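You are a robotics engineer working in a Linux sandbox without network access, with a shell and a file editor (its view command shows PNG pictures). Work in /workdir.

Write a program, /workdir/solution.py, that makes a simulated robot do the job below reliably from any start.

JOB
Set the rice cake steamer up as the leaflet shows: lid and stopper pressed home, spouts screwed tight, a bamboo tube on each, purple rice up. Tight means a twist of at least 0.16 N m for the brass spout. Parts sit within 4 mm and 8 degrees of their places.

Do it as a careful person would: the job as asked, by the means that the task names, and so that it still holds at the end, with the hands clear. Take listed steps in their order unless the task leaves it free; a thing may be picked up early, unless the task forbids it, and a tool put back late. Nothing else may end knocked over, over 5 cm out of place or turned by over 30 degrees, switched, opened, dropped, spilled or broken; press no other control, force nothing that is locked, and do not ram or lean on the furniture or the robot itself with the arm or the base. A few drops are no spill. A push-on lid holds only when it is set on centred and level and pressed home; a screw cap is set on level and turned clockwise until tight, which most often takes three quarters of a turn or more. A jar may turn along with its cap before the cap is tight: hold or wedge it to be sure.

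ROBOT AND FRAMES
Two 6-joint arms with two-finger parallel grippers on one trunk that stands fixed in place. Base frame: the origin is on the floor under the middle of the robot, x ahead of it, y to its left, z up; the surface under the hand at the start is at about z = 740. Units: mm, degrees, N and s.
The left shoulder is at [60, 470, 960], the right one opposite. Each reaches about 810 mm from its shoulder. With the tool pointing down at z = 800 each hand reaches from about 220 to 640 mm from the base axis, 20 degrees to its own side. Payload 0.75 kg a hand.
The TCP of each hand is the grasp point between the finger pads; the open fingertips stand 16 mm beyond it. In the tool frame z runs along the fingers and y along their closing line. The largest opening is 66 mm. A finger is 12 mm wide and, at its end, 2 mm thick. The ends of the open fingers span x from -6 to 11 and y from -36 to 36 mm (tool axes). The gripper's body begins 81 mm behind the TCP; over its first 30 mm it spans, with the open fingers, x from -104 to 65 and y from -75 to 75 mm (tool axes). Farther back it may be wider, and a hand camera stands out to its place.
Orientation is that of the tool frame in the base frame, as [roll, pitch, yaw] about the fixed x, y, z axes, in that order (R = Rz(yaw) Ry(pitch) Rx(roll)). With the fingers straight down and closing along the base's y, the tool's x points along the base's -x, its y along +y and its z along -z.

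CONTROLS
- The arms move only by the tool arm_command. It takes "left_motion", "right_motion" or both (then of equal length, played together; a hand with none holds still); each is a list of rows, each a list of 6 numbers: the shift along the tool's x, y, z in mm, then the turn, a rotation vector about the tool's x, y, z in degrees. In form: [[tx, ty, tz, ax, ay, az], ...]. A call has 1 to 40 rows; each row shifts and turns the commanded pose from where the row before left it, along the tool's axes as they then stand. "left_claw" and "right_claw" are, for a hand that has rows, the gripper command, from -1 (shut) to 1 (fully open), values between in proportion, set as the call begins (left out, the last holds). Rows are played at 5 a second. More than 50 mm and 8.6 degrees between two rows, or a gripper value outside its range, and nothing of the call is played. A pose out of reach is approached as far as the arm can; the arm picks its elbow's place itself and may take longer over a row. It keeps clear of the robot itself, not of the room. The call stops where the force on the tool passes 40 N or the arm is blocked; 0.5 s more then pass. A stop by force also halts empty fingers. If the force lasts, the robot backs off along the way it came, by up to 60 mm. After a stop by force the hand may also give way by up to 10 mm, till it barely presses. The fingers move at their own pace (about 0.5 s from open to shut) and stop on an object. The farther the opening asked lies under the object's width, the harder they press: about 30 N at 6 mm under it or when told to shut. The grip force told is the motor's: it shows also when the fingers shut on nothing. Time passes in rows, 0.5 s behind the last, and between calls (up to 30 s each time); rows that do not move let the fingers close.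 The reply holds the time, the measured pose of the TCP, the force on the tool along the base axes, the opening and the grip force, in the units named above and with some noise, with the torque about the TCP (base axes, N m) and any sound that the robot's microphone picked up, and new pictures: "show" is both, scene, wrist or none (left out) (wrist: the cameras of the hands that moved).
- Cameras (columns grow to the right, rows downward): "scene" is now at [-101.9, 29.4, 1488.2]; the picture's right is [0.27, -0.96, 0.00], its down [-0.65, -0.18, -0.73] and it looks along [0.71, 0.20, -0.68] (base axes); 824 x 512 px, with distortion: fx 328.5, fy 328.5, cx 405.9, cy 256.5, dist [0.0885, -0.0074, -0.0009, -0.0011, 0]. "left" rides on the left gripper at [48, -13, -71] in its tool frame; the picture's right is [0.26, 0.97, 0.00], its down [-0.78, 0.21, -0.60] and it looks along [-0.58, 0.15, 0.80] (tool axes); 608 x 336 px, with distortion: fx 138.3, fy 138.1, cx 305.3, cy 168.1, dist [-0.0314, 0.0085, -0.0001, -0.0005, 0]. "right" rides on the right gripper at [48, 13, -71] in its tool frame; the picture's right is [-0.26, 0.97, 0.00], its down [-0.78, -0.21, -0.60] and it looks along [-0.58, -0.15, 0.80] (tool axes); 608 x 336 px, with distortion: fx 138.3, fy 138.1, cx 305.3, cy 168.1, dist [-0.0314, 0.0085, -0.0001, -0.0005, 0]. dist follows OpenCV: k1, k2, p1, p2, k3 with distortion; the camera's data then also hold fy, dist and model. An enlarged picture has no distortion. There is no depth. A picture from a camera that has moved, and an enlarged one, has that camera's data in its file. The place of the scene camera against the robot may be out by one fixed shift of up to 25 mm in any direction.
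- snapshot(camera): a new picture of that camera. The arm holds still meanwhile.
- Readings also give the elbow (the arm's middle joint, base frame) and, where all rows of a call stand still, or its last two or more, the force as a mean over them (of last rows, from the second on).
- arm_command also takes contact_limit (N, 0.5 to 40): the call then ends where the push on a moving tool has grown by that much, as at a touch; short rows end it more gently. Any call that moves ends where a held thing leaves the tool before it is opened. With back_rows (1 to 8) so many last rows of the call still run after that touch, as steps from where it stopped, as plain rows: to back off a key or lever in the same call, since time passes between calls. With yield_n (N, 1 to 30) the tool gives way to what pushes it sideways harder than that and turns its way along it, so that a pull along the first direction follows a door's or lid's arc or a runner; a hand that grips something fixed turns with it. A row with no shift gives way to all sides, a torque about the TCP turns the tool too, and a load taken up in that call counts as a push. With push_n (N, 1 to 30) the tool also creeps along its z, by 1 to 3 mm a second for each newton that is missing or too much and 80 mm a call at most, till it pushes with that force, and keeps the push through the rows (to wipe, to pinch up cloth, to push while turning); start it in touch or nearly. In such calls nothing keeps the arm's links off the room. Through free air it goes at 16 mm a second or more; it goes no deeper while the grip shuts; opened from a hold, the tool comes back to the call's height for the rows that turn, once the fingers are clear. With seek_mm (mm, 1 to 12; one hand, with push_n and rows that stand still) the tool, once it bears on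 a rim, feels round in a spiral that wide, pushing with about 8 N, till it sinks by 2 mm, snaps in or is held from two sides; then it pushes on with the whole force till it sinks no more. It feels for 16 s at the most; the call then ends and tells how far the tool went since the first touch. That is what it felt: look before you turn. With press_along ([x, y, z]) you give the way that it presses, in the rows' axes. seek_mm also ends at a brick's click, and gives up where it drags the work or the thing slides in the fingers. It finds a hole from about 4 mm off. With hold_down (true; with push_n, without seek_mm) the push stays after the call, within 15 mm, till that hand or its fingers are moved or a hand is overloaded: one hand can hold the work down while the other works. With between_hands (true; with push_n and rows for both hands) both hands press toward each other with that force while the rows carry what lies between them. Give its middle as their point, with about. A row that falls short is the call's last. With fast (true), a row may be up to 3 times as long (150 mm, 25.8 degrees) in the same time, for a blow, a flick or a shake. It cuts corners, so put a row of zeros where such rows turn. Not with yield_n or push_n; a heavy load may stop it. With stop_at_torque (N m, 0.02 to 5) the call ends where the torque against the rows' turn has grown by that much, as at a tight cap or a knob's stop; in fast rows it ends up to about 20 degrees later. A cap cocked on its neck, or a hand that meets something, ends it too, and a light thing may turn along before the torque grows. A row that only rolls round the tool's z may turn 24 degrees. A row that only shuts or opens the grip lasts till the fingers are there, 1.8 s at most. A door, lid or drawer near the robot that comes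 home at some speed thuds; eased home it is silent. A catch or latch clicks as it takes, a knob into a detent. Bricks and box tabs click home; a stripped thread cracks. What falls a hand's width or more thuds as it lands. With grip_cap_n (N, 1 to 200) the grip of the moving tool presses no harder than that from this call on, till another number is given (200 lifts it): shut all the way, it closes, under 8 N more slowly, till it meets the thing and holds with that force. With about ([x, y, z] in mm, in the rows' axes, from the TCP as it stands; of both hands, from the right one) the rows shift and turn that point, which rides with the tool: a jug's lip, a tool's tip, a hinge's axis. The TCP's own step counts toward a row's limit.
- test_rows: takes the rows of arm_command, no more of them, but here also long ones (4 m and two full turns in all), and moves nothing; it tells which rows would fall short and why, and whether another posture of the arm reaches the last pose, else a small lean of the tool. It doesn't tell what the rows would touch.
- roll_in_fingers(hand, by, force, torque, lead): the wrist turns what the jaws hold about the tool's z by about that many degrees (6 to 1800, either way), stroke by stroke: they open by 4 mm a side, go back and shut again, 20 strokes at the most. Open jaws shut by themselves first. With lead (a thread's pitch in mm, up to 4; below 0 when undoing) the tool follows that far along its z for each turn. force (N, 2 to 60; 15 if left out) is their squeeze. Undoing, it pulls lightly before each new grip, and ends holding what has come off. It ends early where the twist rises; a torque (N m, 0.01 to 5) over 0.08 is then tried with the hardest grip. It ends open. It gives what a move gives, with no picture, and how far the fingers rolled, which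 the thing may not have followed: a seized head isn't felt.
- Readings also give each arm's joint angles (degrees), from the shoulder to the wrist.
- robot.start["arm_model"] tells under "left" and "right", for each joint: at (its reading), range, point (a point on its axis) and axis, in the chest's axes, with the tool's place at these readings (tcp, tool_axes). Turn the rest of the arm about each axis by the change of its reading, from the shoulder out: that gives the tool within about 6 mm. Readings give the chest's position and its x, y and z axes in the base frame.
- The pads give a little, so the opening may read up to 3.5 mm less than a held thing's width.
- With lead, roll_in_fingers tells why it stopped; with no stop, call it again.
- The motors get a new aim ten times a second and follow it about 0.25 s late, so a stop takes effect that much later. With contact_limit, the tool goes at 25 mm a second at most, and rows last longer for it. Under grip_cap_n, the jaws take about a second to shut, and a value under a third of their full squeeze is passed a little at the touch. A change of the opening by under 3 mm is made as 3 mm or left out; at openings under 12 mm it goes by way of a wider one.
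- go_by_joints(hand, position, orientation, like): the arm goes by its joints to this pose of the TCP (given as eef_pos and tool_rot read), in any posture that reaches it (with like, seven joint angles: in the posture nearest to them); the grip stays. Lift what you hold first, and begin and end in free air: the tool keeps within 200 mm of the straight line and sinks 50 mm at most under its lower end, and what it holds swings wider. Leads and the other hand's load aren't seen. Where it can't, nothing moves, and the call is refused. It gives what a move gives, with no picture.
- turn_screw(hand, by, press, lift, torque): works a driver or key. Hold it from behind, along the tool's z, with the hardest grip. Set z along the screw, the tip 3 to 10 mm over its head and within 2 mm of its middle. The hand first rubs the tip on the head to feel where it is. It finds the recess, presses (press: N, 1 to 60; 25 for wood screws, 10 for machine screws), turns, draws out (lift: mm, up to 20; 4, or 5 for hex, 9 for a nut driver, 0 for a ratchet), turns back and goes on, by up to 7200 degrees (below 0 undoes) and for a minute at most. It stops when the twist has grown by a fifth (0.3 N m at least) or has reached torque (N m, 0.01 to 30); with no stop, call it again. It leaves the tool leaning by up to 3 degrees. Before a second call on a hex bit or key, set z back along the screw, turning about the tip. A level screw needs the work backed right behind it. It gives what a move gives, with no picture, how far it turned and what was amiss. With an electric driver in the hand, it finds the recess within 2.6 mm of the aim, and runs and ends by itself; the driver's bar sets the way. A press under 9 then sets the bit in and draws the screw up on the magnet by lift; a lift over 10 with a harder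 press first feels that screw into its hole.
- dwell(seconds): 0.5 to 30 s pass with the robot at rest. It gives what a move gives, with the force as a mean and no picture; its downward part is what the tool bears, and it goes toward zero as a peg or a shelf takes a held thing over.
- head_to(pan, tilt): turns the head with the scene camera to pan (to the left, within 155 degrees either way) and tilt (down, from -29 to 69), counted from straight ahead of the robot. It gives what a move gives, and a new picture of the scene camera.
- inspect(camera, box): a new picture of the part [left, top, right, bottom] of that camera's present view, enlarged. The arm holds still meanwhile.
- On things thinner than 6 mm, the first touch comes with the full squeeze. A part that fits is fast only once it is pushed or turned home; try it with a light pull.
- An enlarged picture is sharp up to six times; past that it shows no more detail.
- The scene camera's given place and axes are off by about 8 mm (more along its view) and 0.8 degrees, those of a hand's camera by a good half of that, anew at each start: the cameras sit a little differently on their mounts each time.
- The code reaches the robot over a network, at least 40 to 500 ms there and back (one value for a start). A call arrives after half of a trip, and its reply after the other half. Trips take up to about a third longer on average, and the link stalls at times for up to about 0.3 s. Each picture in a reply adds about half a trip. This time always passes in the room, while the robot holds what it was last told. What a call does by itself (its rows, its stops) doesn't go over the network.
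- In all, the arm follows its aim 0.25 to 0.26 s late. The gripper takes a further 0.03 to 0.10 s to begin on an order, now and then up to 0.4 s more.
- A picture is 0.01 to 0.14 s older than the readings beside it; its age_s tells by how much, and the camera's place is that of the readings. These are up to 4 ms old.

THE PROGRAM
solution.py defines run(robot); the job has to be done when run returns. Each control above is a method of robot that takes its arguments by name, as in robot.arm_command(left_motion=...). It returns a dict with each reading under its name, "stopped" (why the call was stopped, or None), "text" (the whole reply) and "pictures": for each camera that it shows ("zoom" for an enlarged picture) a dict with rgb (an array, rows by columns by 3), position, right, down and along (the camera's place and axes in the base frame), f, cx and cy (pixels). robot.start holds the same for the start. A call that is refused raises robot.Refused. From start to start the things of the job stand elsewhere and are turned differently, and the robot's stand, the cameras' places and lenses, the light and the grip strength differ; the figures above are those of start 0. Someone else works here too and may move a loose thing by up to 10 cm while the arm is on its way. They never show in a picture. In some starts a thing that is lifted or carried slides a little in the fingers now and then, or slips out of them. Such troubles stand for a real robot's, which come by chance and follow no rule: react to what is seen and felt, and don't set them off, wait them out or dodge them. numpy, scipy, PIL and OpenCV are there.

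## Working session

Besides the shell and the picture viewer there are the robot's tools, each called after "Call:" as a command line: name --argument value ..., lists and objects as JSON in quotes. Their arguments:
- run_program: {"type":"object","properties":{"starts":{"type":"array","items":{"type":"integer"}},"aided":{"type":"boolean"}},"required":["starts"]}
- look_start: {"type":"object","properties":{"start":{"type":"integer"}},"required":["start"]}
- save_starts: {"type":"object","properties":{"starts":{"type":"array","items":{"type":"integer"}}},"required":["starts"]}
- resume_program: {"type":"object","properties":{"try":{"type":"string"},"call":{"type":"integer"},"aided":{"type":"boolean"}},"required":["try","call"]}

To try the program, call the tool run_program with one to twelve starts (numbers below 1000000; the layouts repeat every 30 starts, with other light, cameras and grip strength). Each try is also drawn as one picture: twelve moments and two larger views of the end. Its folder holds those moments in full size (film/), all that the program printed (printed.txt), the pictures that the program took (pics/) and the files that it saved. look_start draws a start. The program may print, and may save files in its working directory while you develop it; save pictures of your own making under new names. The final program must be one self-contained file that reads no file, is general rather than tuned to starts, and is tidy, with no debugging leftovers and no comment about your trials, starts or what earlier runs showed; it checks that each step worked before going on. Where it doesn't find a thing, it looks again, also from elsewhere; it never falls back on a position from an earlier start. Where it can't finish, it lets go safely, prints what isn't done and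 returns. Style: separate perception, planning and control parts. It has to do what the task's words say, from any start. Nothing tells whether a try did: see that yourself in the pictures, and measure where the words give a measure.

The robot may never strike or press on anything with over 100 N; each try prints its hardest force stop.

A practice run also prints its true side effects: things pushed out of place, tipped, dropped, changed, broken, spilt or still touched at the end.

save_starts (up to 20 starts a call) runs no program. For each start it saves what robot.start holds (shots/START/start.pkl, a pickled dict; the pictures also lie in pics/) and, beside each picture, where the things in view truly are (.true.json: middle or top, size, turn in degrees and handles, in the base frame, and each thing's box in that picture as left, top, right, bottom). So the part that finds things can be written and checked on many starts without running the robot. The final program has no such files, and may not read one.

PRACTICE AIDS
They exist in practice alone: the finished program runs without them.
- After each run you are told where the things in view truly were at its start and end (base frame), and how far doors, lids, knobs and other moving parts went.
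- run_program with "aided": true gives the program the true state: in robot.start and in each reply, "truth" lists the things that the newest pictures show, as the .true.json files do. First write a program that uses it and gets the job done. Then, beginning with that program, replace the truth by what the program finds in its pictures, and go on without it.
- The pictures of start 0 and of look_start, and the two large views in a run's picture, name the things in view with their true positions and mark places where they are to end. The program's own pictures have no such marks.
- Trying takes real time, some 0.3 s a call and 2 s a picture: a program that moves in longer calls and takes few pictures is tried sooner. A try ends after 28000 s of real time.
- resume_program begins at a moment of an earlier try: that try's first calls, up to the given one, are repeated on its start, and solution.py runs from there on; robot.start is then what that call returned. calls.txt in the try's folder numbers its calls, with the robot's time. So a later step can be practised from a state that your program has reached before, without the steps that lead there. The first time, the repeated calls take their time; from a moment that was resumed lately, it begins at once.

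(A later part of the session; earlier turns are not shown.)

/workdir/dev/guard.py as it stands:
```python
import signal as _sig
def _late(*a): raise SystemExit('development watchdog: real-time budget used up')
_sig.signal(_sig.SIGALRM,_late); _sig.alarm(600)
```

```bash
cd /workdir; ls; ls src dev; wc -l src/*; cat dev/build.sh
```

```text
__pycache__
dev
pics
runs
shots
solution.py
src
start0
viz
dev:
a1.py
a2.py
a3.py
a4.py
a5.py
a6.py
a7.py
a8.py
a9.py
base.py
build.sh
c1.py
cal.pkl
d1.py
dv.py
e1.py
e2.py
e3.py
e4.py
full.py
guard.py
k1.py
k2.py
kin.py
lg.py
mk.sh
mont.py
off.py
p1.py
p2.py
r1.py
r2.py
rig.py
sh.sh
shapes.py
t1.py
t2.py
t3.py
t4.py
t6.py
t7.py
tools.py
vis.py
x1.py
x2.py

src:
10_geometry.py
20_models.py
30_belief.py
32_edges.py
36_world.py
38_survey.py
40_planning.py
50_control.py
55_skills.py
60_job.py
   112 src/10_geometry.py
   325 src/20_models.py
   203 src/30_belief.py
   187 src/32_edges.py
   164 src/36_world.py
   188 src/38_survey.py
   342 src/40_planning.py
   183 src/50_control.py
   312 src/55_skills.py
   208 src/60_job.py
  2224 total
#!/bin/bash
# build.sh [dev files...]: with arguments, a development build with watchdog and logging
cd /workdir
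if [ $# -eq 0 ]; then cat src/*.py > solution.py; else cat dev/guard.py src/*.py dev/tools.py $(for f in "$@"; do echo dev/$f; done) > solution.py; fi
python3 -m py_compile solution.py && echo built
```

```bash
cd /workdir; cat src/60_job.py
```

```text
# ============================================================================= job

class Job:
    """The leaflet's steps in their order. What to do next is always read off the belief."""
    MOST_STEPS, MOST_SETBACKS = 80, 20

    def __init__(self, robot):
        self.robot, self.world = robot, World(robot)
        self.surveyor, self.planner = Surveyor(self.world), Planner(self.world)
        self.workers = {side: Worker(robot, self.world, self.planner, side) for side in SIDES}
        self.unsure, self.inspected, self.calibrated = True, False, False

    def run(self):
        setbacks = 0
        for _ in range(self.MOST_STEPS):
            try:
                if self.unsure:
                    self.take_stock()
                if self.advance():
                    self.inspected, self.planner.variety = False, 0.0
                elif self.inspected:
                    print("The steamer is set up.")
                    return
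                else:
                    self.unsure = True
            except (Setback, self.robot.Refused) as problem:
                print("Setback:", problem)
                setbacks, self.unsure = setbacks + 1, True
                self.planner.variety = min(self.planner.variety + 1.0, 4.0)
                if setbacks > self.MOST_SETBACKS:
                    break
        self.give_up()

    def advance(self):
        """Does the next step; tells whether there was one."""
        lid = self.world.one(LID)
        if not lid.fitted:
            self.close_lid(lid, self.world.one(BOILER))
            return True
        studs = sorted(STUDS, key=lambda stud: -norm(apply(lid.pose, [[*stud, 0]])[0] - shoulder("right")))
        sockets = [Place(lid, shift(*stud, LID_TOP) @ rz(ALL_ROUND), STUD_TOP - LID_TOP) for stud in studs]
        open_sockets = [socket for socket in sockets if not getattr(self.seated(SPOUT, socket, 8), "fitted", False)]
        if open_sockets:
            if not self.pull_closer(lid, open_sockets):
                self.fit_spout(lid, min(open_sockets, key=lambda socket: self.seated(SPOUT, socket, 8) is None))
            return True
        if not self.world.one(CORK).fitted:
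            self.fit_stopper(lid, self.world.one(CORK))
            return True
        nozzles = [Place(lid, shift(z=NUT_TOP) @ socket.poses, SPOUT.height - NUT_TOP) for socket in sockets]
        tubes = [self.seated(TUBE, nozzle, 3.5) for nozzle in nozzles]
        for tube in self.world.all(TUBE):
            tube.fitted = tube in tubes
            tube.attach(lid) if tube.fitted else None
        if None in tubes:
            self.fit_tube(nozzles[tubes.index(None)])
        return None in tubes

    def seated(self, kind, place, height):
        """The thing of a kind that stands at a place, at most so high over it."""
        for thing in self.world.all(kind):
            offset = place.offset(thing)
            if norm(offset[:2]) < 4 and -6 < offset[2] < height and lean(thing.pose) < 8 and not self.holder(thing):
                return thing
        return None

    def holder(self, thing):
        return next((worker for worker in self.workers.values() if worker.hand.held is thing), None)

    def loose(self, kind):
        things = [thing for thing in self.world.all(kind) if not thing.fitted]
        if not things:
            raise Setback(f"a {kind.name} is not to be seen")
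        return things

    def use(self, side):
        """One arm works at a time; the other keeps out of the way."""
        self.workers["left" if side == "right" else "right"].park()
        return self.workers[side]

    def take_stock(self):
        """Clears the view, checks all that is known and searches for what is not."""
        for worker in self.workers.values():
            worker.withdraw()
        if self.world.head is None:
            self.world.aim_head()
        self.surveyor.survey()
        if not self.calibrated:
            self.use("right").calibrate([self.world.one(GREEN_TRAY), self.world.one(BOILER)])
            self.use("left").calibrate([self.world.one(BOILER), self.world.one(LID)])
            self.calibrated = True
        for point in self.surveyor.hiding_places():
            side = "left" if point[1] > 0 else "right"
            if any(self.surveyor.missing(kind) for kind in (TUBE, SPOUT, CORK)) and not self.workers[side].hand.held:
                self.surveyor.find_small(self.use(side).peer(point), 450)
        self.unsure, self.inspected = False, True

    def bring(self, things, place, sides, grips=None):
        """Gets one of some things over a place, clearing the way first where need be.
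        Gives the worker that holds it and the chosen pose of the place."""
        for side, worker in self.workers.items():
            if worker.hand.held in things and np.isfinite(worker.placing_costs(place).min()):
                return worker, self.use(side).bring(place)
            if worker.hand.held is not None:
                self.use(side).put_aside()
        for side in sides:
            worker = self.use(side)
            for _ in range(6):
                plan = self.planner.next_move(worker.hand, things, place, grips)
                if not plan:
                    break
                worker.take(plan)
                worker.lift()
                if plan.place is place:
                    return worker, worker.bring(place)
                worker.set_down(worker.bring(plan.place))
        raise Setback(f"there is no way to take the {things[0].kind.name}")

    def close_lid(self, lid, boiler):
        """Puts the lid on as drawn, with a stud square to the handles, and presses it home."""
        studs = np.c_[STUDS, np.zeros(3)]
        turn = min((0, 60), key=lambda a: self.planner.boiler_move(apply(boiler.pose @ rz(a), studs))[1])
        rim = Place(boiler, shift(z=LID_SEAT) @ rz(turn + np.arange(0, 360, 120)), BOILER.height - LID_SEAT)
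        worker, rim = self.bring([lid], rim, ("left", "right"))
        worker.push_fit(rim)

    def pull_closer(self, lid, sockets):
        """Slides the boiler nearer if the hand could not stand upright over a stud; tells whether it did."""
        studs = np.array([socket.targets[0, :3, 3] for socket in sockets])
        if norm((studs - shoulder("left"))[:, :2]).max() < UPRIGHT_REACH + 4:
            return False
        move = self.planner.boiler_move(studs)[0]
        if norm(move) < 10:
            return False
        for side, worker in self.workers.items():
            if worker.hand.held is not None:
                self.use(side).put_aside()
        worker = self.use("left")
        plan = self.planner.plan(worker.hand, lid, Place(None, shift(*move)[None] @ lid.pose))
        if not plan:
            raise Setback("the boiler is out of reach")
        worker.take(plan)
        worker.drag(move)
        worker.back_off()
        worker.sight(lid, 30)
        return True

    def fit_spout(self, lid, socket):
        """Screws a spout onto a stud. Only the left hand can stand upright over the studs,
        so the right one first sets the spout down on the lid, between them."""
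        left, spout = self.workers["left"], self.seated(SPOUT, socket, 8)
        if spout is not None:
            plan = self.planner.plan(self.use("left").hand, spout, None, [NUT_GRIP])
            if not plan:
                raise Setback("the spout on its stud is out of reach")
            left.reach(spout, NUT_GRIP, plan.grasp)
        else:
            ready = [spout for spout in self.loose(SPOUT) if self.ready(spout, socket)]
            if not ready:
                gaps = rz([30, 150, 270]) @ shift(52, 0, LID_TOP)
                gaps = gaps[norm((lid.pose @ gaps)[:, :2, 3] - shoulder("left")[:2]) < UPRIGHT_REACH + 6]
                place = Place(lid, (gaps[:, None] @ rz(ALL_ROUND)).reshape(-1, 4, 4))
                worker, place = self.bring(self.loose(SPOUT), place, ("right", "left"))
                worker.set_down(place)
                self.use("left")
                return
            socket = self.bring(ready, socket, ("left",), [NUT_GRIP])[1]
            left.insert(socket, 5, 2.5)
            spout = left.release(lid)
        left.screw(spout, socket)

    def ready(self, spout, socket):
        """Whether the left hand has a spout by its nut, or can take it so."""
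        left = self.workers["left"]
        if self.holder(spout):
            return self.holder(spout) is left and left.grip is NUT_GRIP
        return spout.upright and bool(self.planner.plan(left.hand, spout, socket, [NUT_GRIP]))

    def fit_stopper(self, lid, cork):
        neck = Place(lid, shift(z=LID.height - CORK_PLUG) @ rz(ALL_ROUND), CORK_PLUG)
        worker, neck = self.bring([cork], neck, ("left", "right"))
        worker.push_fit(neck)

    def fit_tube(self, nozzle):
        worker, nozzle = self.bring(self.loose(TUBE), nozzle, ("right", "left"))
        worker.insert(nozzle, 0.0, 3.0)
        tube = worker.release(nozzle.base)
        worker.back_off()
        worker.sight(tube)

    def give_up(self):
        """Puts down what is held, clears the hands, and tells what is not done."""
        for worker in self.workers.values():
            for action in (worker.withdraw, worker.put_aside, worker.park):
                try:
                    action()
                except (Setback, self.robot.Refused) as problem:
                    print("Setback:", problem)
        for kind in (LID, SPOUT, CORK, TUBE):
            fitted = sum(thing.fitted for thing in self.world.known if thing.kind is kind)
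            if fitted < Surveyor.CENSUS[kind]:
                print(f"Not done: {kind.name}, {fitted} of {Surveyor.CENSUS[kind]} fitted.")


def run(robot):
    Job(robot).run()
```

```bash
cd /workdir; cat src/55_skills.py
```

```text
class Worker:
    """One arm's skills: going somewhere, taking a thing, and putting it in its place."""
    EMPTY = 10.0                # shut fingers that are nearer together than this hold nothing
    STROKE = 160.0              # the last joint rolls between minus and plus this angle when it screws
    # Twist (N m; the job asks for 0.16) and the push (N) that keeps the boiler from turning along, try by try.
    FINAL_STROKES = ((0.22, 8), (0.2, 11), (0.2, 5), (0.18, 8))

    def __init__(self, robot, world, planner, side):
        self.world, self.planner, self.side = world, planner, side
        self.arm, self.hand = Arm(robot, world, side), world.hands[side]
        self.grip, self.origin = None, None     # the last grip, and the pose at which its thing was taken
        self.sure_hold = False                  # whether the held thing was last seen as it was gripped

    def route(self, T, gap=None):
        if not self.arm.aim_known:
            self.arm.anchor()
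        return self.planner.route(self.hand, self.hand.joints_for(T), max(gap or 0.0, self.hand.gap))

    def travel(self, T, gap=None):
        self.arm.follow(self.route(T, gap), gap=gap)

    def approach(self, goal, thing, gap=None):
        """Travels to a goal near a thing, and makes sure on the way that the thing is still there."""
        path = self.route(goal(), gap)
        far = np.flatnonzero(norm(self.hand.pose_at(path)[:, :3, 3] - goal()[:3, 3]) > 90)
        if thing is not None and len(far) > 1:
            self.arm.follow(path[:far[-1] + 1], gap=gap)
            self.sight(thing, 30)
            path = self.route(goal(), gap)
        self.arm.follow(path, gap=gap)

    def park(self):
        """Goes out of the way and out of the scene camera's view. A held thing keeps its lean."""
        spot = shift(290, 450 * SIDES[self.side], 1060)
        if self.hand.held is None:
            T = spot @ tool_down()
        else:
            attitude = shift(*-self.hand.pose[:3, 3]) @ self.hand.pose
            xs, headings = combinations([0, 60, 120, 180], ALL_ROUND)
            tools = spot @ shift(xs, -60 * SIDES[self.side]) @ rz(headings) @ attitude
            costs = self.planner.cost(self.hand, tools[:, None], self.hand.gap) + xs / 100
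            T = tools[costs.argmin()] if np.isfinite(costs.min()) else self.hand.pose
        if norm(to_step(inv(self.hand.pose) @ T)) > 30:
            self.travel(T)

    def withdraw(self):
        """Gets clear after a setback. What is still held stays in the fingers."""
        self.arm.relax()
        if self.hand.held is not None and self.hand.gap < self.EMPTY:
            self.let_go().lost = True
        if self.hand.held is None and self.grip is not None and self.hand.gap < self.grip.opening - 3:
            self.arm.grip(self.grip.opening)
        if self.hand.held is not None or self.planner.clearance(self.hand, self.hand.joints, self.hand.gap) < 15:
            away = self.hand.pose @ shift(z=-HOVER) if self.hand.held is None else shift(z=LIFT) @ self.hand.pose
            tools = between(self.hand.pose, away, 4)
            for T in tools[joint_room(self.hand.joints_for(tools)) > -5][-1:]:
                self.arm.line(T, learn=False)
        self.park()

    def calibrate(self, things):
        """Learns how the arm and its camera truly stand from its own fingers and from views of some things."""
        self.world.look(self.side, [self.hand.fingers], 10)
        for thing in things:
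            self.peer(thing.middle, 400)

    def peer(self, point, margin=130.0):
        """Takes the hand's camera to where it sees a point well; gives the views that it got."""
        T = self.planner.viewpoint(self.hand, point)
        if T is None:
            return []
        self.travel(T)
        view = self.world.view(self.side, point[None], margin)
        self.world.register(view, self.world.all(BOILER, LID, SPOUT, CORK, TUBE, *FLAT))
        return [view]

    def sight(self, thing, margin=20.0):
        """Looks at a thing with the hand's camera, or else the head's. It is given up if it fits in neither."""
        tried = False
        for name in (self.side, "scene"):
            if self.world.shown(self.world.expected_view(name), thing) > 0.25:
                tried = True
                if thing in self.world.look(name, [thing], margin, self.world.all(BOILER, LID, SPOUT, CORK, TUBE)):
                    return
        if tried:
            (thing.chain[-1] if thing.fitted else thing).lost = True
            raise Setback(f"the {thing.kind.name} is not where it was")

    def in_hand(self):
        """The held thing's pose in the tool frame."""
        return inv(self.hand.pose) @ self.hand.held.pose

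    def over(self, place, height):
        """The tool pose that has the held thing at some height over its place."""
        return shift(z=height) @ place.targets[0] @ inv(self.in_hand())

    def reach(self, thing, grip, grasp):
        """Brings the open fingers round a thing."""
        self.grip = grip
        self.approach(lambda: thing.pose @ grasp @ shift(z=-HOVER), thing, grip.opening)
        for back in (HOVER, HOVER / 2):
            self.arm.settle(thing.pose @ grasp @ shift(z=-back), 3.0)
            self.sight(thing)
        self.arm.line(thing.pose @ grasp)
        self.arm.settle(thing.pose @ grasp)

    def squeeze(self, thing):
        gap = self.arm.grip(0)
        if abs(gap + 1 - self.grip.width) > 3.5:
            thing.doubt([4, 4, 1, 2, 2, 5], shift(*thing.middle))
            raise Setback(f"the fingers closed to {gap:.0f} mm on the {thing.kind.name}")

    def take(self, plan):
        """Grips a thing. If it is fitted to another, that one is held by it."""
        thing = plan.thing
        self.reach(thing, plan.grip, plan.grasp)
        self.squeeze(thing)
        self.hand.held, self.origin = thing.chain[-1] if thing.fitted else thing, thing.pose
        self.hand.held.attach(self.hand.tool)
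        self.hand.held.doubt([1, 4, 1, 4, 2, 4], self.hand.pose)
        for height, sigma in ((self.grip.height, 0.3), (self.grip.height + 20, 0.5)):
            across = apply(inv(self.grip.tool), on_axis(height))[0, 1]
            self.world.expect(thing, height, 1, across, sigma, self.hand.tool)

    def lift(self):
        self.arm.line(shift(z=LIFT) @ self.hand.pose, learn=False)
        self.check_hold()

    def check_hold(self):
        """Sees how the thing sits in the fingers now; it may have slid."""
        if not self.see_hold():
            raise Setback(f"the {self.hand.held.kind.name} is not as it was in the fingers")

    def see_hold(self):
        thing, seen = self.hand.held, False
        for camera, slide, least in ((self.side, 2, 0.55), (self.side, 7, World.GOOD_FIT), ("scene", 2, World.GOOD_FIT)):
            if self.hand.gap > self.EMPTY and not seen:
                thing.doubt([slide, 0.2, slide, 0.5, 2 * slide, 0.5], self.hand.pose)
                seen = bool(self.world.look(camera, [thing], 5 * slide, least=least))
        self.sure_hold = seen and self.hand.gap > self.grip.width - 6
        return self.sure_hold

    def placing_costs(self, place):
        tools = place.targets @ inv(self.in_hand())
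        return self.planner.placing_costs(self.hand, tools, self.grip.opening, place.entry, margin=-3)

    def carry(self, place):
        """Carries the held thing to over a place; gives the one of its poses that was chosen."""
        costs, goals = self.placing_costs(place), self.hand.joints_for(place.targets @ inv(self.in_hand()))
        if not np.isfinite(costs.min()):
            raise Setback(f"the {self.hand.held.kind.name} cannot be placed as it is held")
        place = place.only((costs + norm(goals - self.hand.joints) / 150).argmin())
        self.approach(lambda: self.over(place, place.entry + OVER), place.base)
        return place

    def lower(self, place, height):
        self.arm.dip(self.in_hand()[:3, 3], place.targets[0, :3, 3] + height * UP)

    def set_down(self, place):
        """Carries the held thing to a level place and lets it go there, once it rests."""
        place = self.carry(place)
        seen = self.see_hold()
        if self.hand.gap < self.EMPTY:
            raise Setback(f"the {self.hand.held.kind.name} has left the fingers")
        if place.base is not None:
            self.sight(place.base)
        self.arm.line(self.over(place, 7 if seen else OVER), learn=False)
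        self.lower(place, -1)
        thing = self.release(place.base)
        self.back_off()
        self.sight(thing)

    def put_aside(self):
        """Puts down what is held, in the way it rested before."""
        if self.hand.held is not None:
            targets = self.planner.aside(self.hand, self.hand.held, self.origin)
            self.set_down(Place(None, targets if len(targets) else self.origin[None]))

    def align(self, place):
        """Brings the held thing just over the mouth of its place, by sight."""
        thing, steamer = self.hand.held, self.world.group(place.base.chain[-1])
        self.check_hold()
        self.sight(place.base)
        self.arm.line(self.over(place, place.entry + 6), learn=False)
        thing.doubt([1, 0.1, 1, 0.2, 2, 0.2], self.hand.pose)
        self.world.look(self.side, [thing], 30, steamer)
        self.world.look("scene", [place.base, thing], 15, steamer)
        self.arm.settle(self.over(place, place.entry + 5), 3.0)
        self.arm.trim(self.in_hand()[:3, 3], place.targets[0, :3, 3])

    def insert(self, place, height, slack):
        """Carries the held thing to a place and lowers it into that, to some height over it. If it sticks
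        on the rim it feels round, unless it is a tube, which that would tilt in the fingers."""
        place, thing = self.carry(place), self.hand.held
        for _ in range(3):
            self.align(place)
            self.lower(place, max(height, place.entry - 5))
            for radius in (0,) if thing.kind is TUBE else (0, 3, 5):
                if radius:
                    self.arm.press(3)
                    self.arm.stir(self.in_hand()[:3, 3], radius)
                    self.arm.relax()
                if radius or place.offset(thing)[2] < place.entry - 3:
                    self.arm.dip(self.in_hand()[:3, 3], thing.pose[:3, 3] + (height - place.offset(thing)[2]) * UP)
                if place.offset(thing)[2] <= height + slack:
                    return self.release(place.base)
            self.arm.line(shift(z=place.entry + OVER - place.offset(thing)[2]) @ self.hand.pose, learn=False)
        raise Setback(f"the {thing.kind.name} does not go in")

    def press_home(self, thing, place):
        """Presses on a thing with the fingertips, harder and harder, until it snaps into its place."""
        plan = self.planner.plan(self.hand, thing, None, PRESSES[thing.kind])
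        if not plan:
            raise Setback(f"the {thing.kind.name} cannot be pressed home")
        self.reach(thing, plan.grip, plan.grasp)
        spot = apply(thing.pose, on_axis(plan.grip.height))[0]
        self.arm.trim(plan.grip.pivot, spot, 1.0)
        self.arm.dip(plan.grip.pivot, spot - (STAND_OFF + 6) * UP)
        for force in (12, 18, 23, 28, 32, 36, 42):
            if self.world.heard("snap") or self.arm.press(force):
                break
        self.arm.relax()
        if self.world.heard("snap"):
            self.world.seat(thing, place)
        self.back_off()

    def drag(self, move):
        """Slides the held boiler over the table, bearing a part of its weight."""
        boiler, start = self.hand.held, self.hand.pose
        try:
            self.arm.line(shift(*move, 6) @ start, 40, learn=False)
            self.arm.line(shift(*move, -1) @ start, 20, learn=False)
        finally:
            self.let_go()
            boiler.put(shift(*boiler.middle[:2], TABLE) @ rz(bearing(boiler.pose[:3, 0])), [5, 5, 0.5, 0.3, 0.3, 6])

    def let_go(self, base=None):
        """In the belief, the held thing no longer rides with the hand."""
        thing, self.hand.held = self.hand.held, None
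        thing.attach(base)
        return thing

    def release(self, base=None):
        """Opens the fingers; the thing drops a little and rights itself."""
        thing = self.let_go(base)
        thing.doubt([1.5, 1.5, 2, 3, 3, 3], shift(*thing.pose[:3, 3]))
        self.arm.grip(self.grip.opening)
        return thing

    def back_off(self):
        if self.hand.gap < self.grip.opening - 3:
            self.arm.grip(self.grip.opening)
        self.arm.line(self.hand.pose @ shift(z=-HOVER), learn=False)

    def screw(self, spout, socket):
        """Turns a spout that sits between the open fingers clockwise, stroke by stroke, until it bears
        on its seat. It counts as tight only if a slow stroke with a fresh grip then meets the full twist."""
        bears, finals = False, list(self.FINAL_STROKES)
        for _ in range(14):
            if not bears:
                bears = self.stroke(spout, socket, np.linspace(-self.STROKE, self.STROKE, 44), 0.09, 4)[0]
                continue
            if not finals:
                break
            bears, clear = self.stroke(spout, socket, np.arange(0, 36, 3) - self.STROKE, *finals.pop(0))
            if bears and self.height_on_stud(spout, socket) > 3:
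                self.stroke(spout, socket, np.linspace(self.STROKE, -self.STROKE, 44), 0.5, 0)
                bears = False
            elif bears and clear:
                self.world.seat(spout, socket)
                self.back_off()
                return
        raise Setback("the spout does not get tight")

    def height_on_stud(self, spout, socket):
        self.sight(spout, 45)
        offset = socket.offset(spout)
        if norm(offset[:2]) > 4 or offset[2] > 9:
            raise Setback("the spout is not on its stud")
        return offset[2]

    def grip_nut(self, spout):
        """Shuts the fingers on the nut of a spout that stands between them; lower, if they meet its nozzle."""
        for lower in (0.0, 3.0):
            nut = apply(spout.pose, on_axis(NUT_GRIP.height + 0.4 - lower))[0]
            for _ in range(4):
                self.arm.trim(NUT_GRIP.pivot, nut, 0.7)
                if abs(self.arm.point(NUT_GRIP.pivot) - nut)[2] < 1.4:
                    break
                self.arm.dip(NUT_GRIP.pivot, nut)
            if self.arm.grip(0) > NUT_GRIP.width - 5:
                break
            self.arm.grip(NUT_GRIP.opening)
        self.squeeze(spout)

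    def stroke(self, spout, socket, angles, torque, push):
        """Grips a spout by its nut and rolls the last joint through some angles while pressing down. Tells whether
        the twist reached a torque, and whether the fingertips were clear of the lid, where they would add to it."""
        self.arm.roll_to(NUT_GRIP.pivot, angles[0])
        self.height_on_stud(spout, socket)
        self.grip_nut(spout)
        self.arm.press(push)
        stopped = self.arm.swivel(NUT_GRIP.pivot, angles[1:] - angles[0], stop_at_torque=torque)
        tips = apply(inv(socket.base.pose) @ self.hand.pose, finger_edges(self.hand.gap)[:, 0])
        self.arm.relax()
        self.arm.grip(NUT_GRIP.opening)
        if stopped:
            self.arm.anchor()
        spout.doubt([0.3, 0.3, 1.5, 1, 1, 0], shift(*spout.middle))
        spout.chain[-1].doubt([1.5, 1.5, 0, 0, 0, 1], shift(*spout.middle))
        return "torque" in (stopped or ""), tips[:, 2].min() > LID_TOP + 2
```

```bash
cd /workdir; cat src/50_control.py
```

```text
# ========================================================================= control

def claw_for(gap):
    return float(np.clip(2 * gap / FULL_GAP - 1, -1, 1))


class Arm:
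    """Drives one soft arm. The aim is set ahead of the wanted posture by the joints' sag and friction."""
    FRICTION = np.array([0.2, 1.07, 0.52, 0.25, 0.3, 0.33])     # degrees of lag in either direction
    SAG = np.array([0, -0.19, -0.08, 0, 0, 0])                  # degrees per N m of the arm's weight
    STIFFNESS = np.array([4.0, 4.9, 7.5, 3.0, 3.2, 0.28])       # N m per degree
    WRIST = [3, 4]

    def __init__(self, robot, world, side):
        self.robot, self.world, self.side, self.hand = robot, world, side, world.hands[side]
        self.aim, self.aim_known = self.hand.posture.q + self.sag(self.hand.posture.q), False
        self.lag = np.array([-self.FRICTION, self.FRICTION])     # learnt lag when going back and forth

    def sag(self, q):
        return self.SAG * gravity_torques(self.side, q)

    def reading(self, name):
        return np.array(self.world.reply[f"{self.side}_{name}"])

    @property
    def lead(self):
        """How far the aim has to leave its resting place before a joint follows."""
        return (self.lag[1] - self.lag[0]) / 2

    def point(self, local):
        return apply(self.hand.pose, [local])[0]

    def resting_aim(self, q):
        return q + self.sag(q) + self.lag.mean(0)

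    def as_read(self, joints):
        return joints - self.hand.posture.deviation(joints)

    def anchor(self):
        """Sets the aim anew where it is not known exactly. The hand has to be in free air."""
        self.aim, self.aim_known = self.resting_aim(self.hand.posture.q), True
        T, q = tool_pose(self.side, self.aim), self.aim * np.where(np.isin(range(6), (0, 3, 5)), -SIDES[self.side], 1)
        self.world.note(self.robot.go_by_joints(
            hand=self.side, position=T[:3, 3].tolist(), like=np.insert(q, 2, 0).tolist(),
            orientation=Rotation.from_matrix(T[:3, :3]).as_euler("xyz", degrees=True).tolist()))

    def play(self, aims, gap=None, **options):
        """Plays aims (joint angles), five a second; gives the reason if the robot stopped early."""
        rows, ends = [], []
        for aim in aims:
            last = ends[-1] if ends else self.aim
            step = to_step(inv(tool_pose(self.side, last)) @ tool_pose(self.side, aim))
            count = 1 + int(max(norm(step[:3]) / 46, norm(step[3:]) / 8, np.abs(aim - last).max() / 8))
            for end in np.linspace(last, aim, count + 1)[1:]:
                rows.append(to_step(inv(tool_pose(self.side, last)) @ tool_pose(self.side, end)).tolist())
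                ends.append(last := end)
        if gap is not None:
            options[self.side + "_claw"] = claw_for(gap)
        size = int(np.ceil(len(rows) / np.ceil(len(rows) / 40)))
        for first in range(0, len(rows), size):
            reply = self.robot.arm_command(**{self.side + "_motion": rows[first:first + size]}, **options)
            self.world.note(reply)
            if reply["stopped"]:
                self.aim, self.aim_known = self.resting_aim(self.hand.posture.q), False
                return reply["stopped"]
            self.aim = ends[first:first + size][-1]
        return None

    def follow(self, path, speed=150.0, gap=None, learn=True):
        """Runs along true joint postures at about that speed, and comes to rest without pressing."""
        start = self.hand.posture.q
        path = self.timed(np.array([start] + [self.as_read(joints) for joints in path]), speed)
        ways = np.clip(np.diff(path, axis=0) * (len(path) - 1) / (0.12 * self.lead), -1, 1)
        aims = [self.resting_aim(q) + way * self.lead for q, way in zip(path[1:], ways)]
        stopped = self.play(aims + [aims[-1], self.resting_aim(path[-1])], gap)
        if stopped:
            raise Setback(f"the {self.side} arm was stopped: {stopped}")
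        if learn and self.aim_known:
            moved = (np.abs(ways[-1]) == 1) & (np.abs(path[-1] - start) > 0.15 * self.lead)
            short = np.clip(0.6 * (path[-1] - self.hand.posture.q), -0.3, 0.3)
            self.lag[(ways[-1] > 0).astype(int), range(6)] += moved * short
            self.lag[1] = np.maximum(self.lag[1], self.lag[0] + 0.4 * self.FRICTION)

    def timed(self, path, speed):
        """Resamples a path at five postures a second, easing in and out."""
        tools = tool_pose(self.side, path)
        lengths = np.max([norm(np.diff(tools[:, :3, 3], axis=0)), 4.5 * np.abs(np.diff(path, axis=0)).max(1)], 0)
        along = np.r_[0, np.cumsum(lengths + 1e-6)]
        count = int(along[-1] / (speed / 5))
        count += 1 + min(3, count + int(along[-1] > 4))
        paces = np.minimum(np.minimum(np.arange(count) + 1, count - np.arange(count)), 3)
        stations = np.r_[0, np.cumsum(paces)] / paces.sum() * along[-1]
        return np.array([np.interp(stations, along, column) for column in path.T]).T

    def straight_path(self, T):
        step = to_step(inv(self.hand.pose) @ T)
        path = self.hand.joints_for(between(self.hand.pose, T, 2 + int(max(norm(step[:3]) / 5, norm(step[3:]) / 2))))
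        if joint_room(path).min() < min(joint_room(self.hand.joints) - 1, -8) or path[:, 2].min() < 15 \
                or np.abs(np.diff(path, axis=0, prepend=[self.hand.joints])).max() > 30:
            raise Setback(f"out of the {self.side} arm's reach")
        return path

    def line(self, T, speed=60.0, gap=None, learn=True):
        self.follow(self.straight_path(T), speed, gap, learn)

    def settle(self, T, tolerance=1.5):
        """Goes to a nearby pose in free air and corrects until it is reached."""
        for _ in range(4):
            step = to_step(inv(self.hand.pose) @ T)
            if norm(step[:3]) < tolerance and norm(step[3:]) < tolerance:
                break
            self.line(T, 40)

    def bend(self, joints, free, point, wanted, axes=(0, 1)):
        """Changes only some joints, so that a point of the tool frame gets to a place along some base axes."""
        steps, axes = np.eye(6)[free], list(axes)
        for _ in range(2):
            places = apply(self.hand.pose_at(np.vstack([joints, joints + steps])), [point])[:, 0, axes]
            J = (places[1:] - places[0]).T
            joints = joints + np.linalg.solve(J.T @ J + 0.3 * np.eye(len(free)), J.T @ (wanted[axes] - places[0])) @ steps
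        return joints

    def trim(self, point, wanted, tolerance=0.4):
        """Brings a point of the tool frame over a place by the wrist, whose joints hardly stick."""
        for _ in range(5):
            if norm((wanted - self.point(point))[:2]) < tolerance:
                break
            step = self.bend(self.hand.joints, self.WRIST, point, wanted) - self.hand.joints
            self.play([self.aim + np.clip(0.85 * step, -1, 1)])

    def dip(self, point, wanted, tolerance=1.0):
        """Lowers or raises a point of the tool frame to a place, step by step, or until it meets something.
        The elbow, whose play would lead it aside, keeps its aim."""
        start, unloaded, shoulder_only = self.point(point)[2], self.reading("force")[2], np.eye(6)[1]
        way, asked = np.sign(wanted[2] - start), 0.0
        for _ in range(12):
            height = self.point(point)[2]
            behind, resistance = asked - way * (height - start), way * (unloaded - self.reading("force")[2])
            if way * (wanted[2] - height) < tolerance or behind > 14 or (behind > 3 and resistance > 5):
                break
            rise = min(abs(wanted[2] - height), 6.0)
            station = np.r_[wanted[:2], height + way * rise]
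            step = self.bend(self.hand.joints, [1, *self.WRIST], point, station, (0, 1, 2)) - self.hand.joints
            taut = self.aim - way * self.lead * shoulder_only * (asked == 0)
            self.play([taut + step / 2, taut + step, taut + step])
            asked += rise
        if asked:
            self.play([self.aim + (self.resting_aim(self.hand.posture.q) - self.aim) * shoulder_only])

    def swivel(self, point, rolls, offsets=0.0, **options):
        """Rolls the tool about a point of its frame, and moves that point sideways, by the wrist alone."""
        start, stations = self.hand.joints, self.point(point) + np.zeros((len(rolls), 3)) + offsets
        path = np.array([self.bend(start + roll * np.eye(6)[5], self.WRIST, point, station)
                         for roll, station in zip(rolls, stations)]) - start
        leads = self.lead * np.clip(np.diff(path, axis=0, prepend=0) / 0.03, -1, 1) * np.isin(range(6), self.WRIST)
        return self.play([*(self.aim + path + leads), self.aim + path[-1], self.aim + path[-1]], **options)

    def roll_to(self, point, angle):
        """Rolls the last joint to an angle, about a point of the tool frame."""
        by = angle - self.hand.posture.q[5]
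        self.swivel(point, np.linspace(0, by, 2 + int(abs(by) / 7.5))[1:])

    def stir(self, point, radius):
        """Moves a point of the tool frame round a level spiral and back to its middle."""
        phase = np.linspace(0, 1, 33)[1:]
        radii = radius * np.minimum(phase / 0.6, np.minimum(1, (1 - phase) / 0.1))
        self.swivel(point, 0 * phase, radii[:, None] * rz(1080 * phase)[:, :3, 0])

    def press(self, force):
        """Pushes straight down with a force on what the hand bears on; gives the reason if the robot stopped."""
        frames = joint_frames(self.side, self.hand.joints)
        twists = joint_torques(frames, frames[-1][:3, 3], -force * UP) / self.STIFFNESS
        aim = self.resting_aim(self.hand.posture.q) + twists + np.clip(2 * twists, -self.lead, self.lead)
        return self.play([*np.linspace(self.aim, aim, 4)[1:], aim, aim, aim])

    def relax(self):
        self.play(np.linspace(self.aim, self.resting_aim(self.hand.posture.q), 3)[1:])

    def grip(self, gap):
        self.play([self.aim] * 3, gap)
        return self.hand.gap
```

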